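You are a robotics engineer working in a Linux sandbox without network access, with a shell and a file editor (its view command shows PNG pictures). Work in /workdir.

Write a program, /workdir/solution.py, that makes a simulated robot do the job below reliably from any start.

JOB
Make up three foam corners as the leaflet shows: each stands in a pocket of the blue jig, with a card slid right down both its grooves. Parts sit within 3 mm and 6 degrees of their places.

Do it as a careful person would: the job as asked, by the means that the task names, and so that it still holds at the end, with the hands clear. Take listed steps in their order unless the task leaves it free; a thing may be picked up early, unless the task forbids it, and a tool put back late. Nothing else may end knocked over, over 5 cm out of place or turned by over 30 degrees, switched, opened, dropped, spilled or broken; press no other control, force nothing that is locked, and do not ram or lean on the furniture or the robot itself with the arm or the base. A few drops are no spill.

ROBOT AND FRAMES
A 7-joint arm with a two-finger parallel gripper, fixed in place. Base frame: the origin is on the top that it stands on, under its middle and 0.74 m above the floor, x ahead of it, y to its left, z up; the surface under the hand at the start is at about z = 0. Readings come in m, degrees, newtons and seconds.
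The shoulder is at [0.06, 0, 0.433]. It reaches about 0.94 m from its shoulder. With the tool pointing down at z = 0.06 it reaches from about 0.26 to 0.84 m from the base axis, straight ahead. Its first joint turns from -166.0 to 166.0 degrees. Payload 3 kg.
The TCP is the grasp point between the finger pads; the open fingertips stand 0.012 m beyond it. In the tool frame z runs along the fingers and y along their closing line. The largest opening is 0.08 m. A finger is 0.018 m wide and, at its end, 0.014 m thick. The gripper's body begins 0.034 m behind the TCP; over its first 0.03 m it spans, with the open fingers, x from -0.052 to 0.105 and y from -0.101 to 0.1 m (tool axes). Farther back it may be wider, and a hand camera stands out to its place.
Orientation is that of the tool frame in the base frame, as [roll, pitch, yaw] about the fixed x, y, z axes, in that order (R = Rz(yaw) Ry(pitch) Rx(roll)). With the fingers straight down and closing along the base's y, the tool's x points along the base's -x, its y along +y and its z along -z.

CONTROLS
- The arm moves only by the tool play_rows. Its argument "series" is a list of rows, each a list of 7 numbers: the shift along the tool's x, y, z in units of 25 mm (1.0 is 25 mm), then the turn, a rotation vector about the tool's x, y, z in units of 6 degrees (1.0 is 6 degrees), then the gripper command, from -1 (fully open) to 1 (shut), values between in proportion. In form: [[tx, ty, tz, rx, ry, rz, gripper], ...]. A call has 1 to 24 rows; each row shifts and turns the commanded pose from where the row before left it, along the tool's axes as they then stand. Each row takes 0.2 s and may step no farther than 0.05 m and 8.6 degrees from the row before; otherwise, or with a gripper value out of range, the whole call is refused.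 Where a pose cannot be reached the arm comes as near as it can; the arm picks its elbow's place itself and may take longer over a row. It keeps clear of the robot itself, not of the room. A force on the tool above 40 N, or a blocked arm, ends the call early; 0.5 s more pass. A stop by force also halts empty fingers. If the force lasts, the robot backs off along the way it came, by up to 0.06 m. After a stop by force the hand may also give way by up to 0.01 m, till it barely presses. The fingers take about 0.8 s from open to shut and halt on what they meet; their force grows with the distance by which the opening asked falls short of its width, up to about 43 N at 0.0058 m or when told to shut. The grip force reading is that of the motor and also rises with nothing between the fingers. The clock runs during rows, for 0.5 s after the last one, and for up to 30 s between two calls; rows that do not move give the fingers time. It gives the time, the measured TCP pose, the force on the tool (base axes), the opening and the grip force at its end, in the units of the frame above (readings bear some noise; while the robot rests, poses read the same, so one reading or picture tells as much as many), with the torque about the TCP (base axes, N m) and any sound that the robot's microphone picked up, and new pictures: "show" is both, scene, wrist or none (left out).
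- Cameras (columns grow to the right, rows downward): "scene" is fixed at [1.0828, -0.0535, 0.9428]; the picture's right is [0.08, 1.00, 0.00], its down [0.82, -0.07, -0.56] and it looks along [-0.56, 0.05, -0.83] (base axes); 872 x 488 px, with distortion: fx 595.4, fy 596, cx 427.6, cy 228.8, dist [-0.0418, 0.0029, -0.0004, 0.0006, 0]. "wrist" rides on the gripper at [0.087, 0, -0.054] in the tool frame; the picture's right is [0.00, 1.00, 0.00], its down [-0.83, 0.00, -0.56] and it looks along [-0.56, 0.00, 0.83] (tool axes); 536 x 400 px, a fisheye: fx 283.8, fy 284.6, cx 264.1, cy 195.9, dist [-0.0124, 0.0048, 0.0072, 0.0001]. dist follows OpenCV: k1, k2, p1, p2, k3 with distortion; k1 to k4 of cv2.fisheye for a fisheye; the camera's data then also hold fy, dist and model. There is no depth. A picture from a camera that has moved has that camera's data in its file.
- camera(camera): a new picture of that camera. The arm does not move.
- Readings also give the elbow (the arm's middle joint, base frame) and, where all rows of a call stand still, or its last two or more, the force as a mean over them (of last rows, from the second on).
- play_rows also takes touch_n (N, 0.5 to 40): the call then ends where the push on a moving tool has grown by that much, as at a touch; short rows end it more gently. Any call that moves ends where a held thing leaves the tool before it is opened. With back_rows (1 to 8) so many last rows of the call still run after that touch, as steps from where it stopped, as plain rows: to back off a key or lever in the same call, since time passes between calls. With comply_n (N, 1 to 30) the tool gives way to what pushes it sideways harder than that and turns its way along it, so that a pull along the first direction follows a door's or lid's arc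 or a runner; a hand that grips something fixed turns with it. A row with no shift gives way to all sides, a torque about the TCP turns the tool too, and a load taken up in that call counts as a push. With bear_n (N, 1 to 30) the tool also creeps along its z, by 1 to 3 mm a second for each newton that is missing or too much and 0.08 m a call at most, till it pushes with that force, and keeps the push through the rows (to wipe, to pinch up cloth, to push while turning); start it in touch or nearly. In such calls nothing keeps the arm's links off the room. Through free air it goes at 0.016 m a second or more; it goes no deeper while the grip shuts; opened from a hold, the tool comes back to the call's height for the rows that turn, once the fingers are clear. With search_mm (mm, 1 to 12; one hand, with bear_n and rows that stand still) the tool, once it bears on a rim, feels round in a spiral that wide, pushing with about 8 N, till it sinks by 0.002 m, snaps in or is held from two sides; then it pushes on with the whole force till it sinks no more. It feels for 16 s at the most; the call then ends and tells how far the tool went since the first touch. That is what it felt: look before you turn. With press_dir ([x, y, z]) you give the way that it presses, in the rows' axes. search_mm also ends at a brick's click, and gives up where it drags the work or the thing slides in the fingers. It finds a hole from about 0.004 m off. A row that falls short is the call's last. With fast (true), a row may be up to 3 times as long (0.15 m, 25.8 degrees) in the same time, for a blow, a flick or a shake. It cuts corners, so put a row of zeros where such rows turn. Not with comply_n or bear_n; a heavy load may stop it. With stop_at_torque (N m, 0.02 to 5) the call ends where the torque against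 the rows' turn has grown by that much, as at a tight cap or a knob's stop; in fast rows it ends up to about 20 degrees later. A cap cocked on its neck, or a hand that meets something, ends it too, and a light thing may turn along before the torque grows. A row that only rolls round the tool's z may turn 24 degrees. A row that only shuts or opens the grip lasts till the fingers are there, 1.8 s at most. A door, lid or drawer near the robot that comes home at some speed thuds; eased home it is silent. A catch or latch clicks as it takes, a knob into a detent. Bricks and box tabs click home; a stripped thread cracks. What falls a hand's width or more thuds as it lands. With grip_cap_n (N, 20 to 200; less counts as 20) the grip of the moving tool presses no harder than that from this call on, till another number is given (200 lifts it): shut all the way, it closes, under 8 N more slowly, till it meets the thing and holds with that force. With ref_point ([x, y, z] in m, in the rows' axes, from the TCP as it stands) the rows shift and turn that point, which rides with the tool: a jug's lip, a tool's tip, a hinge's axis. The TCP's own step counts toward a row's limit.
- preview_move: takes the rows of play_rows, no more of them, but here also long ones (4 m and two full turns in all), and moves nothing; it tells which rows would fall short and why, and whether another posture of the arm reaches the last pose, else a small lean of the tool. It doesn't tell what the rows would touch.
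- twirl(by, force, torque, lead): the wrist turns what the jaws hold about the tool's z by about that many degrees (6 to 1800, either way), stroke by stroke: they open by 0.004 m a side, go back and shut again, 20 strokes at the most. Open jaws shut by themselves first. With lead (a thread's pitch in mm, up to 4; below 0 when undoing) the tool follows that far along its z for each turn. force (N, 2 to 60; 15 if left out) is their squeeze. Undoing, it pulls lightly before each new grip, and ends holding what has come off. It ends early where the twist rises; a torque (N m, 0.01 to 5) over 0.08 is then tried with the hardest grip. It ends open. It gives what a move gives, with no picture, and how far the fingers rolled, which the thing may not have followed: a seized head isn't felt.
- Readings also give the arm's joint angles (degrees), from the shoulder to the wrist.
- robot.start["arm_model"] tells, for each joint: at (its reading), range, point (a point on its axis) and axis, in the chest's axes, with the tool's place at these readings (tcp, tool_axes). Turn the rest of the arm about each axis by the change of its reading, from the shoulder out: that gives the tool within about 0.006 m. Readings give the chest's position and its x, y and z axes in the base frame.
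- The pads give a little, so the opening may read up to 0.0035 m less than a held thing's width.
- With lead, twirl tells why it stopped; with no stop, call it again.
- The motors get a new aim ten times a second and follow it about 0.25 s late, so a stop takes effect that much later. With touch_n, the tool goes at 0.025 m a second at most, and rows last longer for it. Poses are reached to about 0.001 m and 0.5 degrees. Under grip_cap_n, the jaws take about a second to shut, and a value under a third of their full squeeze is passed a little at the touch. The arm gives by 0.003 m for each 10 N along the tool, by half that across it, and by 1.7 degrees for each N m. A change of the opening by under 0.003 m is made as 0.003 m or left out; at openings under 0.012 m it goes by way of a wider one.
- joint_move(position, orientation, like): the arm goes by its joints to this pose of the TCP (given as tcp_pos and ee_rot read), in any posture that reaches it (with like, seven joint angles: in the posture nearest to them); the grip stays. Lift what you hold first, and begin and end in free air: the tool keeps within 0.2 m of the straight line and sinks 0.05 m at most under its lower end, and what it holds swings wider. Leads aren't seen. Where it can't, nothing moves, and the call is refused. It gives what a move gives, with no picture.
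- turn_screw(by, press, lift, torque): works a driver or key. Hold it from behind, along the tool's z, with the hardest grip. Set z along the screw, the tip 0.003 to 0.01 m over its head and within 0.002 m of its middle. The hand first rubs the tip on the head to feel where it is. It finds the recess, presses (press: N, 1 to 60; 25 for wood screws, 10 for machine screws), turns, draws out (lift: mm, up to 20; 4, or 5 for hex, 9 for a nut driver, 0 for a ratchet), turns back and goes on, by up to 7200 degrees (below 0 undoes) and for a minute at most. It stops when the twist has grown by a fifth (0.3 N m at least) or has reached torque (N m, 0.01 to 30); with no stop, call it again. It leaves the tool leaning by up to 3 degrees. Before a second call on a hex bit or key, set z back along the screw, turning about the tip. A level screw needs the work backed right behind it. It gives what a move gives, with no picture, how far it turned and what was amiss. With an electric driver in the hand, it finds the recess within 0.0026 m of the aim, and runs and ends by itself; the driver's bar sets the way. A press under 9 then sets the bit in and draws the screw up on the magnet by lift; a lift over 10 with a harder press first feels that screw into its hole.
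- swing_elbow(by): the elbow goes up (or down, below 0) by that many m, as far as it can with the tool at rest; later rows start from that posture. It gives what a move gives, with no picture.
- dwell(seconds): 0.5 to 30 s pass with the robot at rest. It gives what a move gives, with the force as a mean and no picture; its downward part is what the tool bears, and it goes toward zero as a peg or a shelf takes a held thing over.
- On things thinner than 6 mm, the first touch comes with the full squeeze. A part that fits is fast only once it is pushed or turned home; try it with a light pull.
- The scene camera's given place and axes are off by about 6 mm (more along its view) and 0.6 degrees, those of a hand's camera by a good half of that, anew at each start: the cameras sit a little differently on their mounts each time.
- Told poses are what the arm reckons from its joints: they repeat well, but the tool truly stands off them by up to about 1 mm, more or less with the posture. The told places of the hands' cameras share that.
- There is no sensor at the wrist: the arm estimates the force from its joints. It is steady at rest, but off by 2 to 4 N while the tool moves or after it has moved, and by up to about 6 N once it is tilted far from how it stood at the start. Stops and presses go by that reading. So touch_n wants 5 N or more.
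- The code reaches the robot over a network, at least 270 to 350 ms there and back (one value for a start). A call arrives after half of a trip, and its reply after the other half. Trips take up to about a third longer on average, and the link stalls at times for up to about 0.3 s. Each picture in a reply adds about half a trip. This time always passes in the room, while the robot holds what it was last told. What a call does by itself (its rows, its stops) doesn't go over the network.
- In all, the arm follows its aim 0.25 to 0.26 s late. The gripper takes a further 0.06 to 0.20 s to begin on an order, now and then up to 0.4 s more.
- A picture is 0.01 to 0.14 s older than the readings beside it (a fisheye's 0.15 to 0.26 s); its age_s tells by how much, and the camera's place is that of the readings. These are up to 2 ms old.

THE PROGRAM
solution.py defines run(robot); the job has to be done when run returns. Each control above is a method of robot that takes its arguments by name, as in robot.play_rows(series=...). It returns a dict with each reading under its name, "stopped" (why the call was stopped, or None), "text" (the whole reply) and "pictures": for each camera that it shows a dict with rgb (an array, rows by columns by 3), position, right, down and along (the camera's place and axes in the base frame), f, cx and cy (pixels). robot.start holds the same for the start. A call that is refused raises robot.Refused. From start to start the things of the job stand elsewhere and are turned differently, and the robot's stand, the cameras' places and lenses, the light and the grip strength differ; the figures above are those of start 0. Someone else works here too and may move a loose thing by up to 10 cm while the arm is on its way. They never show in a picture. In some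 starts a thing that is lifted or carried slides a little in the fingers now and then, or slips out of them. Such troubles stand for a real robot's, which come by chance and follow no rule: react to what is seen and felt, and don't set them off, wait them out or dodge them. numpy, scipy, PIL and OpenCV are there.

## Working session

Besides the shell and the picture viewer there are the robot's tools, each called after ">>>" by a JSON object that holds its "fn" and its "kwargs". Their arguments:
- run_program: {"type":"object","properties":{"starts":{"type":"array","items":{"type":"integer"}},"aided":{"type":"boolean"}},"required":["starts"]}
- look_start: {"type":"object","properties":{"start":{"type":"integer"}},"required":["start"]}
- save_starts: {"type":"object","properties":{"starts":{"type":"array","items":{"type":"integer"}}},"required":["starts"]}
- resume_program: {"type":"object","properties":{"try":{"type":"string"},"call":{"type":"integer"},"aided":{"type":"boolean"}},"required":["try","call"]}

Start 0 reads:
time: 0.0
tcp_pos: [0.4635, -0.1427, 0.2847]
ee_rot: [-180.0, 0.0, 180.0]
ft_force: [0.0, 0.0, 0.0]
torque: [0.0, 0.0, 0.0]
gripper_width: 0.08
grasp_force: 0.0
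joint angles: [41.4, -12.3, -62.9, 149.8, -18.1, 37.3, -6.3]
elbow: [0.086, -0.075, 0.7501]
chest position: [0.0001, 0.0001, 0.433]
chest axes: [[1.0, 0.0, 0.0], [0.0, 1.0, 0.0], [0.0, 0.0, 1.0]]
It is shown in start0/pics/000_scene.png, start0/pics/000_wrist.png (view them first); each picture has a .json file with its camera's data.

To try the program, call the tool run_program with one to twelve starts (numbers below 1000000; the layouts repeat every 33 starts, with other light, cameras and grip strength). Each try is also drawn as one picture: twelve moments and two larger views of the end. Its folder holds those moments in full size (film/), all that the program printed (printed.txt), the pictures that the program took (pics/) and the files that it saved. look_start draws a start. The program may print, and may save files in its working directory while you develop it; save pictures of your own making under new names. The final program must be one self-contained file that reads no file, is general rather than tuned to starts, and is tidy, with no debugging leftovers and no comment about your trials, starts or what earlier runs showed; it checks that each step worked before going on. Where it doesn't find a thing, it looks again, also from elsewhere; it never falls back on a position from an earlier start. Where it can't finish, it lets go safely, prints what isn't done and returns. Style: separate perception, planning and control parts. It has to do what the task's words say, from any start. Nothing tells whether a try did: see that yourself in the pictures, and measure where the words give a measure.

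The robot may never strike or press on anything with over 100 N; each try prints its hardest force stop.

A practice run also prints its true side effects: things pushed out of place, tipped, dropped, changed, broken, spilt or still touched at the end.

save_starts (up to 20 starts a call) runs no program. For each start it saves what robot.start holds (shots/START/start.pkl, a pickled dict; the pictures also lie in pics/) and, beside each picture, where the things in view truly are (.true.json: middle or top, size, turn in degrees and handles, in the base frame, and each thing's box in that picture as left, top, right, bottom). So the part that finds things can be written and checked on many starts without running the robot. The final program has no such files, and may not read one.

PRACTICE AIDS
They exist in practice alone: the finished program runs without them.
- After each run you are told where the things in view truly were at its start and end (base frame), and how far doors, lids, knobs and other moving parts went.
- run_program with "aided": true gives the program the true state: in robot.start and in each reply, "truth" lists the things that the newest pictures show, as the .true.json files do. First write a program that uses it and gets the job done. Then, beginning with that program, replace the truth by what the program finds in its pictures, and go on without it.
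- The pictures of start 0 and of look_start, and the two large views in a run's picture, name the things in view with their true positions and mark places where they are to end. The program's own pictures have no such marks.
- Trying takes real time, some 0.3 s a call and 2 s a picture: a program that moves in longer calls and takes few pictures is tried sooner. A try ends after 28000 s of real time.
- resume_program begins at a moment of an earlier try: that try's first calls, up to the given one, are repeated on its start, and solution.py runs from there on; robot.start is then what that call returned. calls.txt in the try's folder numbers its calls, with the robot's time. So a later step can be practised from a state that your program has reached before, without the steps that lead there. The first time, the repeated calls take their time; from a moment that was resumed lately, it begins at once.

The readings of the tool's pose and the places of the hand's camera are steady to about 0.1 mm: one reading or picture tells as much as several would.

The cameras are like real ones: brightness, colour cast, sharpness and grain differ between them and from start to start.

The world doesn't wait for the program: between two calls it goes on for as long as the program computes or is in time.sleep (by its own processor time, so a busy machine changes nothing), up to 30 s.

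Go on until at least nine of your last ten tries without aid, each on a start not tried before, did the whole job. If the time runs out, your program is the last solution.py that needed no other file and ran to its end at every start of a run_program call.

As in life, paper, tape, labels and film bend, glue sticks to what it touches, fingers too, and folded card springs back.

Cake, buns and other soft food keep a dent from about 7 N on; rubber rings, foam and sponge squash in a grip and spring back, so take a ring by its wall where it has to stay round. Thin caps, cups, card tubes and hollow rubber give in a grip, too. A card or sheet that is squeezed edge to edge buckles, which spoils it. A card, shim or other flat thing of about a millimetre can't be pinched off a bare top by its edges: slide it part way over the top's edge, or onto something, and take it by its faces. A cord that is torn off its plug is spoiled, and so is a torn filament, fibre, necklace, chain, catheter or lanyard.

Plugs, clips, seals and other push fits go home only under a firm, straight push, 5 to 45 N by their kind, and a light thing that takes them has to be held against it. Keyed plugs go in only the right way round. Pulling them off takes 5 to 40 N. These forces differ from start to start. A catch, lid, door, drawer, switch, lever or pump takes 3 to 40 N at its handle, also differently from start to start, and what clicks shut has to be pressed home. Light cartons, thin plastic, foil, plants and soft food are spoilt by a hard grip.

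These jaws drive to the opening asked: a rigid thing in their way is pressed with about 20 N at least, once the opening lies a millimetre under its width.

```bash
cd /workdir; ls -laR . | head -50; cat start0/pics/*.json; nproc; free -g; python3 -c "import cv2, numpy, scipy; print(cv2.__version__, numpy.__version__, scipy.__version__)"
```

```text
.:
total 16
drwxr-xr-x  4 agent agent 4096 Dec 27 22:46 .
drwxr-xr-x 22 root  root  4096 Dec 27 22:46 ..
drwxr-xr-x  2 agent agent 4096 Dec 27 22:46 pics
drwxr-xr-x  3 agent agent 4096 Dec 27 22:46 start0

./pics:
total 8
drwxr-xr-x 2 agent agent 4096 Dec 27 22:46 .
drwxr-xr-x 4 agent agent 4096 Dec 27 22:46 ..

./start0:
total 12
drwxr-xr-x 3 agent agent 4096 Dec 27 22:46 .
drwxr-xr-x 4 agent agent 4096 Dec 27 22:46 ..
drwxr-xr-x 2 agent agent 4096 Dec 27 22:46 pics

./start0/pics:
total 916
drwxr-xr-x 2 agent agent   4096 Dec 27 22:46 .
drwxr-xr-x 3 agent agent   4096 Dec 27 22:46 ..
-rw-r--r-- 1 agent agent    276 Jan  1  1970 000_scene.json
-rw-r--r-- 1 agent agent 633345 Jan  1  1970 000_scene.png
-rw-r--r-- 1 agent agent    271 Jan  1  1970 000_wrist.json
-rw-r--r-- 1 agent agent 286670 Jan  1  1970 000_wrist.png
{"position": [1.0828, -0.0535, 0.9428], "right": [0.0816, 0.9967, 0.0], "down": [0.8235, -0.0674, -0.5633], "along": [-0.5614, 0.046, -0.8263], "f": 595.4, "cx": 427.6, "cy": 228.8, "fy": 596.0, "dist": [-0.0418, 0.0029, -0.0004, 0.0006, 0], "model": "radial", "age_s": 0.087}{"position": [0.3781, -0.1423, 0.3379], "right": [0.0011, 1.0, 0.0017], "down": [0.8275, -0.002, 0.5615], "along": [0.5615, 0.0007, -0.8275], "f": 283.8, "cx": 264.1, "cy": 195.9, "fy": 284.6, "dist": [-0.0124, 0.0048, 0.0072, 0.0001], "model": "fisheye", "age_s": 0.222}2
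               total        used        free      shared  buff/cache   available
Mem:               3           0           3           0           0           3
Swap:              0           0           0
4.12.0 2.3.5 1.16.1
```

View /workdir/start0/pics/000_scene.png

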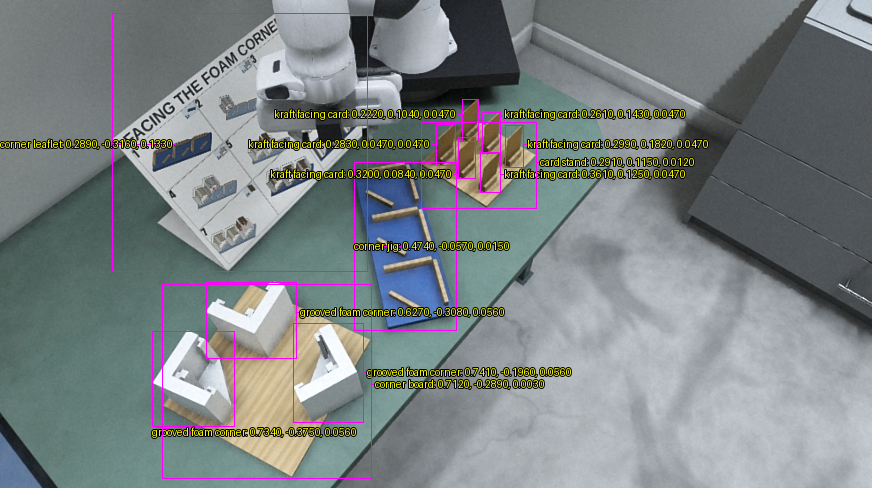

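View /workdir/start0/pics/000_wrist.png

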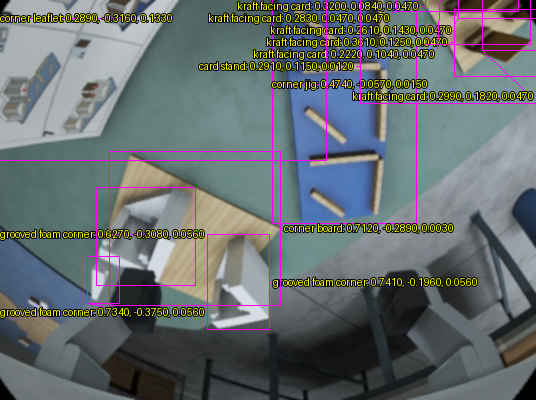

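>>> {"fn": "save_starts", "kwargs": {"starts": [0,1,2,3,4,5,6,7,8,9,10,11,12,13,14,15,16,17,18,19]}}

```text
shots/0: start.pkl, pics/000_scene.true.json, pics/000_wrist.true.json
shots/1: start.pkl, pics/000_scene.true.json, pics/000_wrist.true.json
shots/2: start.pkl, pics/000_scene.true.json, pics/000_wrist.true.json
start 3: the simulator could not run this start; take another
shots/4: start.pkl, pics/000_scene.true.json, pics/000_wrist.true.json
shots/5: start.pkl, pics/000_scene.true.json, pics/000_wrist.true.json
shots/6: start.pkl, pics/000_scene.true.json, pics/000_wrist.true.json
shots/7: start.pkl, pics/000_scene.true.json, pics/000_wrist.true.json
shots/8: start.pkl, pics/000_scene.true.json, pics/000_wrist.true.json
shots/9: start.pkl, pics/000_scene.true.json, pics/000_wrist.true.json
shots/10: start.pkl, pics/000_scene.true.json, pics/000_wrist.true.json
shots/11: start.pkl, pics/000_scene.true.json, pics/000_wrist.true.json
shots/12: start.pkl, pics/000_scene.true.json, pics/000_wrist.true.json
shots/13: start.pkl, pics/000_scene.true.json, pics/000_wrist.true.json
shots/14: start.pkl, pics/000_scene.true.json, pics/000_wrist.true.json
shots/15: start.pkl, pics/000_scene.true.json, pics/000_wrist.true.json
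shots/16: start.pkl, pics/000_scene.true.json, pics/000_wrist.true.json
shots/17: start.pkl, pics/000_scene.true.json, pics/000_wrist.true.json
shots/18: start.pkl, pics/000_scene.true.json, pics/000_wrist.true.json
shots/19: start.pkl, pics/000_scene.true.json, pics/000_wrist.true.json
```

```bash
cd /workdir; ls shots/0 shots/0/pics; cat shots/0/pics/000_scene.true.json; echo; python3 -c "
import pickle
d=pickle.load(open('shots/0/start.pkl','rb'))
for k,v in d.items():
    if k=='pictures':
        for c,p in v.items():
            print(c,{a:(b if a!='rgb' else b.shape) for a,b in p.items()})
    else: print(k,v)
"
```

```text
shots/0:
pics
start.pkl

shots/0/pics:
000_scene.json
000_scene.png
000_scene.true.json
000_wrist.json
000_wrist.png
000_wrist.true.json
{"time_s": 0.0, "things": [{"name": "corner jig", "centre": [0.474, -0.057, 0.015], "size": [0.345, 0.12, 0.03], "yaw": 8.0, "tilt": 0, "foot_top_z": [0.0, 0.03], "box": [354, 162, 456, 330]}, {"name": "grooved foam corner", "centre": [0.734, -0.375, 0.056], "size": [0.09, 0.09, 0.1], "yaw": 153.0, "tilt": 0, "foot_top_z": [0.006, 0.106], "box": [152, 331, 234, 426]}, {"name": "kraft facing card", "centre": [0.361, 0.125, 0.047], "size": [0.051, 0.002, 0.082], "yaw": 135.0, "tilt": 2, "foot_top_z": [0.006, 0.088], "box": [480, 152, 500, 192]}, {"name": "kraft facing card", "centre": [0.32, 0.084, 0.047], "size": [0.051, 0.002, 0.082], "yaw": 135.0, "tilt": 2, "foot_top_z": [0.006, 0.088], "box": [458, 137, 475, 178]}, {"name": "grooved foam corner", "centre": [0.627, -0.308, 0.056], "size": [0.09, 0.09, 0.1], "yaw": -119.0, "tilt": 0, "foot_top_z": [0.006, 0.106], "box": [206, 282, 296, 358]}, {"name": "kraft facing card", "centre": [0.283, 0.047, 0.047], "size": [0.051, 0.002, 0.082], "yaw": 135.0, "tilt":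 2, "foot_top_z": [0.006, 0.088], "box": [436, 124, 455, 165]}, {"name": "kraft facing card", "centre": [0.299, 0.182, 0.047], "size": [0.051, 0.002, 0.082], "yaw": 135.0, "tilt": 2, "foot_top_z": [0.006, 0.088], "box": [505, 125, 523, 167]}, {"name": "grooved foam corner", "centre": [0.741, -0.196, 0.056], "size": [0.09, 0.09, 0.1], "yaw": -64.0, "tilt": 0, "foot_top_z": [0.006, 0.106], "box": [293, 323, 363, 422]}, {"name": "kraft facing card", "centre": [0.261, 0.143, 0.047], "size": [0.051, 0.002, 0.082], "yaw": 135.0, "tilt": 2, "foot_top_z": [0.006, 0.088], "box": [482, 112, 500, 153]}, {"name": "kraft facing card", "centre": [0.222, 0.104, 0.047], "size": [0.051, 0.002, 0.082], "yaw": 135.0, "tilt": 2, "foot_top_z": [0.006, 0.088], "box": [462, 99, 478, 141]}, {"name": "corner leaflet", "centre": [0.289, -0.316, 0.133], "size": [0.42, 0.193, 0.265], "yaw": 141.0, "tilt": 0, "foot_top_z": [0.0, 0.265], "box": [112, 13, 367, 271]}, {"name": "corner board", "centre": [0.712, -0.289, 0.003], "size": [0.245, 0.245, 0.006], "yaw": 149.0, "tilt": 0, "foot_top_z": [0.0, 0.006], "box": [162, 284, 371, 478]}, {"name": "card stand", "centre": [0.291, 0.115, 0.012], "size": [0.17, 0.17, 0.024], "yaw": 135.0, "tilt": 0, "foot_top_z": [0.0, 0.024], "box": [421, 122, 536, 208]}]}
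stopped None
text time: 0.0
tcp_pos: [0.4635, -0.1427, 0.2847]
ee_rot: [-180.0, 0.0, 180.0]
ft_force: [0.0, 0.0, 0.0]
torque: [0.0, 0.0, 0.0]
gripper_width: 0.08
grasp_force: 0.0
joint angles: [41.4, -12.3, -62.9, 149.8, -18.1, 37.3, -6.3]
elbow: [0.086, -0.075, 0.7501]
chest position: [0.0001, 0.0001, 0.433]
chest axes: [[1.0, 0.0, 0.0], [0.0, 1.0, 0.0], [0.0, 0.0, 1.0]]
time 0.0
tcp_pos [0.4635, -0.1427, 0.2847]
ee_rot [-180.0, 0.0, 180.0]
ft_force [0.0, 0.0, 0.0]
torque [0.0, 0.0, 0.0]
gripper_width 0.08
grasp_force 0.0
joint angles [41.4, -12.3, -62.9, 149.8, -18.1, 37.3, -6.3]
elbow [0.086, -0.075, 0.7501]
chest position [0.0001, 0.0001, 0.433]
chest axes [[1.0, 0.0, 0.0], [0.0, 1.0, 0.0], [0.0, 0.0, 1.0]]
scene {'position': array([ 1.0828, -0.0535,  0.9428]), 'right': array([0.0816, 0.9967, 0.    ]), 'down': array([ 0.8235, -0.0674, -0.5633]), 'along': array([-0.5614,  0.046 , -0.8263]), 'f': 595.4, 'cx': 427.6, 'cy': 228.8, 'fy': 596.0, 'dist': array([-0.0418,  0.0029, -0.0004,  0.0006,  0.    ]), 'model': 'radial', 'age_s': 0.087, 'rgb': (488, 872, 3)}
wrist {'position': array([ 0.3781, -0.1423,  0.3379]), 'right': array([0.0011, 1.    , 0.0017]), 'down': array([ 0.8275, -0.002 ,  0.5615]), 'along': array([ 5.615e-01,  7.000e-04, -8.275e-01]), 'f': 283.8, 'cx': 264.1, 'cy': 195.9, 'fy': 284.6, 'dist': array([-0.0124,  0.0048,  0.0072,  0.0001]), 'model': 'fisheye', 'age_s': 0.222, 'rgb': (400, 536, 3)}
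arm_model {'at': [41.4, -12.25, -62.86, 149.78, -18.14, 37.31, -6.32], 'range': [[-164.0, 164.0], [-99.0, 99.0], [-164.0, 164.0], [6.0, 174.0], [-164.0, 164.0], [-33.0, 179.0], [-209.0, 119.0]], 'point': [[0.06, 0.0, 0.0], [0.06, 0.0, 0.0], [0.0097, -0.0443, 0.3088], [0.0858, -0.0751, 0.3168], [0.3762, -0.1329, 0.0588], [0.3762, -0.1329, 0.0588], [0.4636, -0.1426, -0.0483]], 'axis': [[0.0, 0.0, 1.0], [-0.6614, 0.7501, 0.0], [-0.1592, -0.1403, 0.9772], [0.3506, 0.9173, 0.1888], [0.6021, -0.0663, -0.7957], [0.1098, 0.994, 0.0003], [-0.0004, 0.0004, -1.0]], 'slides': [False, False, False, False, False, False, False], 'tcp': [0.4636, -0.1425, -0.1483], 'tool_axes': [[-1.0, -0.0003, 0.0004], [-0.0003, 1.0, 0.0004], [-0.0004, 0.0004, -1.0]]}
```

>>> {"fn": "save_starts", "kwargs": {"starts": [20,21,22,23,24,25,26,27,28,29,30,31,32,36]}}

```text
shots/20: start.pkl, pics/000_scene.true.json, pics/000_wrist.true.json
shots/21: start.pkl, pics/000_scene.true.json, pics/000_wrist.true.json
shots/22: start.pkl, pics/000_scene.true.json, pics/000_wrist.true.json
shots/23: start.pkl, pics/000_scene.true.json, pics/000_wrist.true.json
shots/24: start.pkl, pics/000_scene.true.json, pics/000_wrist.true.json
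shots/25: start.pkl, pics/000_scene.true.json, pics/000_wrist.true.json
shots/26: start.pkl, pics/000_scene.true.json, pics/000_wrist.true.json
shots/27: start.pkl, pics/000_scene.true.json, pics/000_wrist.true.json
shots/28: start.pkl, pics/000_scene.true.json, pics/000_wrist.true.json
shots/29: start.pkl, pics/000_scene.true.json, pics/000_wrist.true.json
shots/30: start.pkl, pics/000_scene.true.json, pics/000_wrist.true.json
shots/31: start.pkl, pics/000_scene.true.json, pics/000_wrist.true.json
shots/32: start.pkl, pics/000_scene.true.json, pics/000_wrist.true.json
shots/36: start.pkl, pics/000_scene.true.json, pics/000_wrist.true.json
```

```bash
cd /workdir; mkdir -p tmp; python3 -c "
import cv2, numpy as np, pickle, glob, os
ids=sorted(int(x) for x in os.listdir('shots') if os.path.exists(f'shots/{x}/start.pkl'))
print(ids)
for k in range(0,len(ids),6):
    ims=[]
    for i in ids[k:k+6]:
        d=pickle.load(open(f'shots/{i}/start.pkl','rb'))
        im=d['pictures']['scene']['rgb'][:,:,::-1].copy()
        im=cv2.resize(im,(872,488))
        cv2.putText(im,str(i),(10,30),0,1,(0,0,255),2)
        ims.append(im)
    while len(ims)<6: ims.append(ims[0]*0)
    cv2.imwrite(f'tmp/m{k//6}.png',np.vstack([np.hstack(ims[j:j+2]) for j in (0,2,4)]))
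d=pickle.load(open('shots/0/start.pkl','rb'))
im=d['pictures']['scene']['rgb'][:,:,::-1]
cv2.imwrite('tmp/a.png',cv2.resize(im[0:280,100:380],None,fx=4,fy=4,interpolation=cv2.INTER_CUBIC))
cv2.imwrite('tmp/b.png',cv2.resize(im[80:480,140:560],None,fx=3,fy=3,interpolation=cv2.INTER_CUBIC))
"
```

```text
[0, 1, 2, 4, 5, 6, 7, 8, 9, 10, 11, 12, 13, 14, 15, 16, 17, 18, 19, 20, 21, 22, 23, 24, 25, 26, 27, 28, 29, 30, 31, 32, 36]
```

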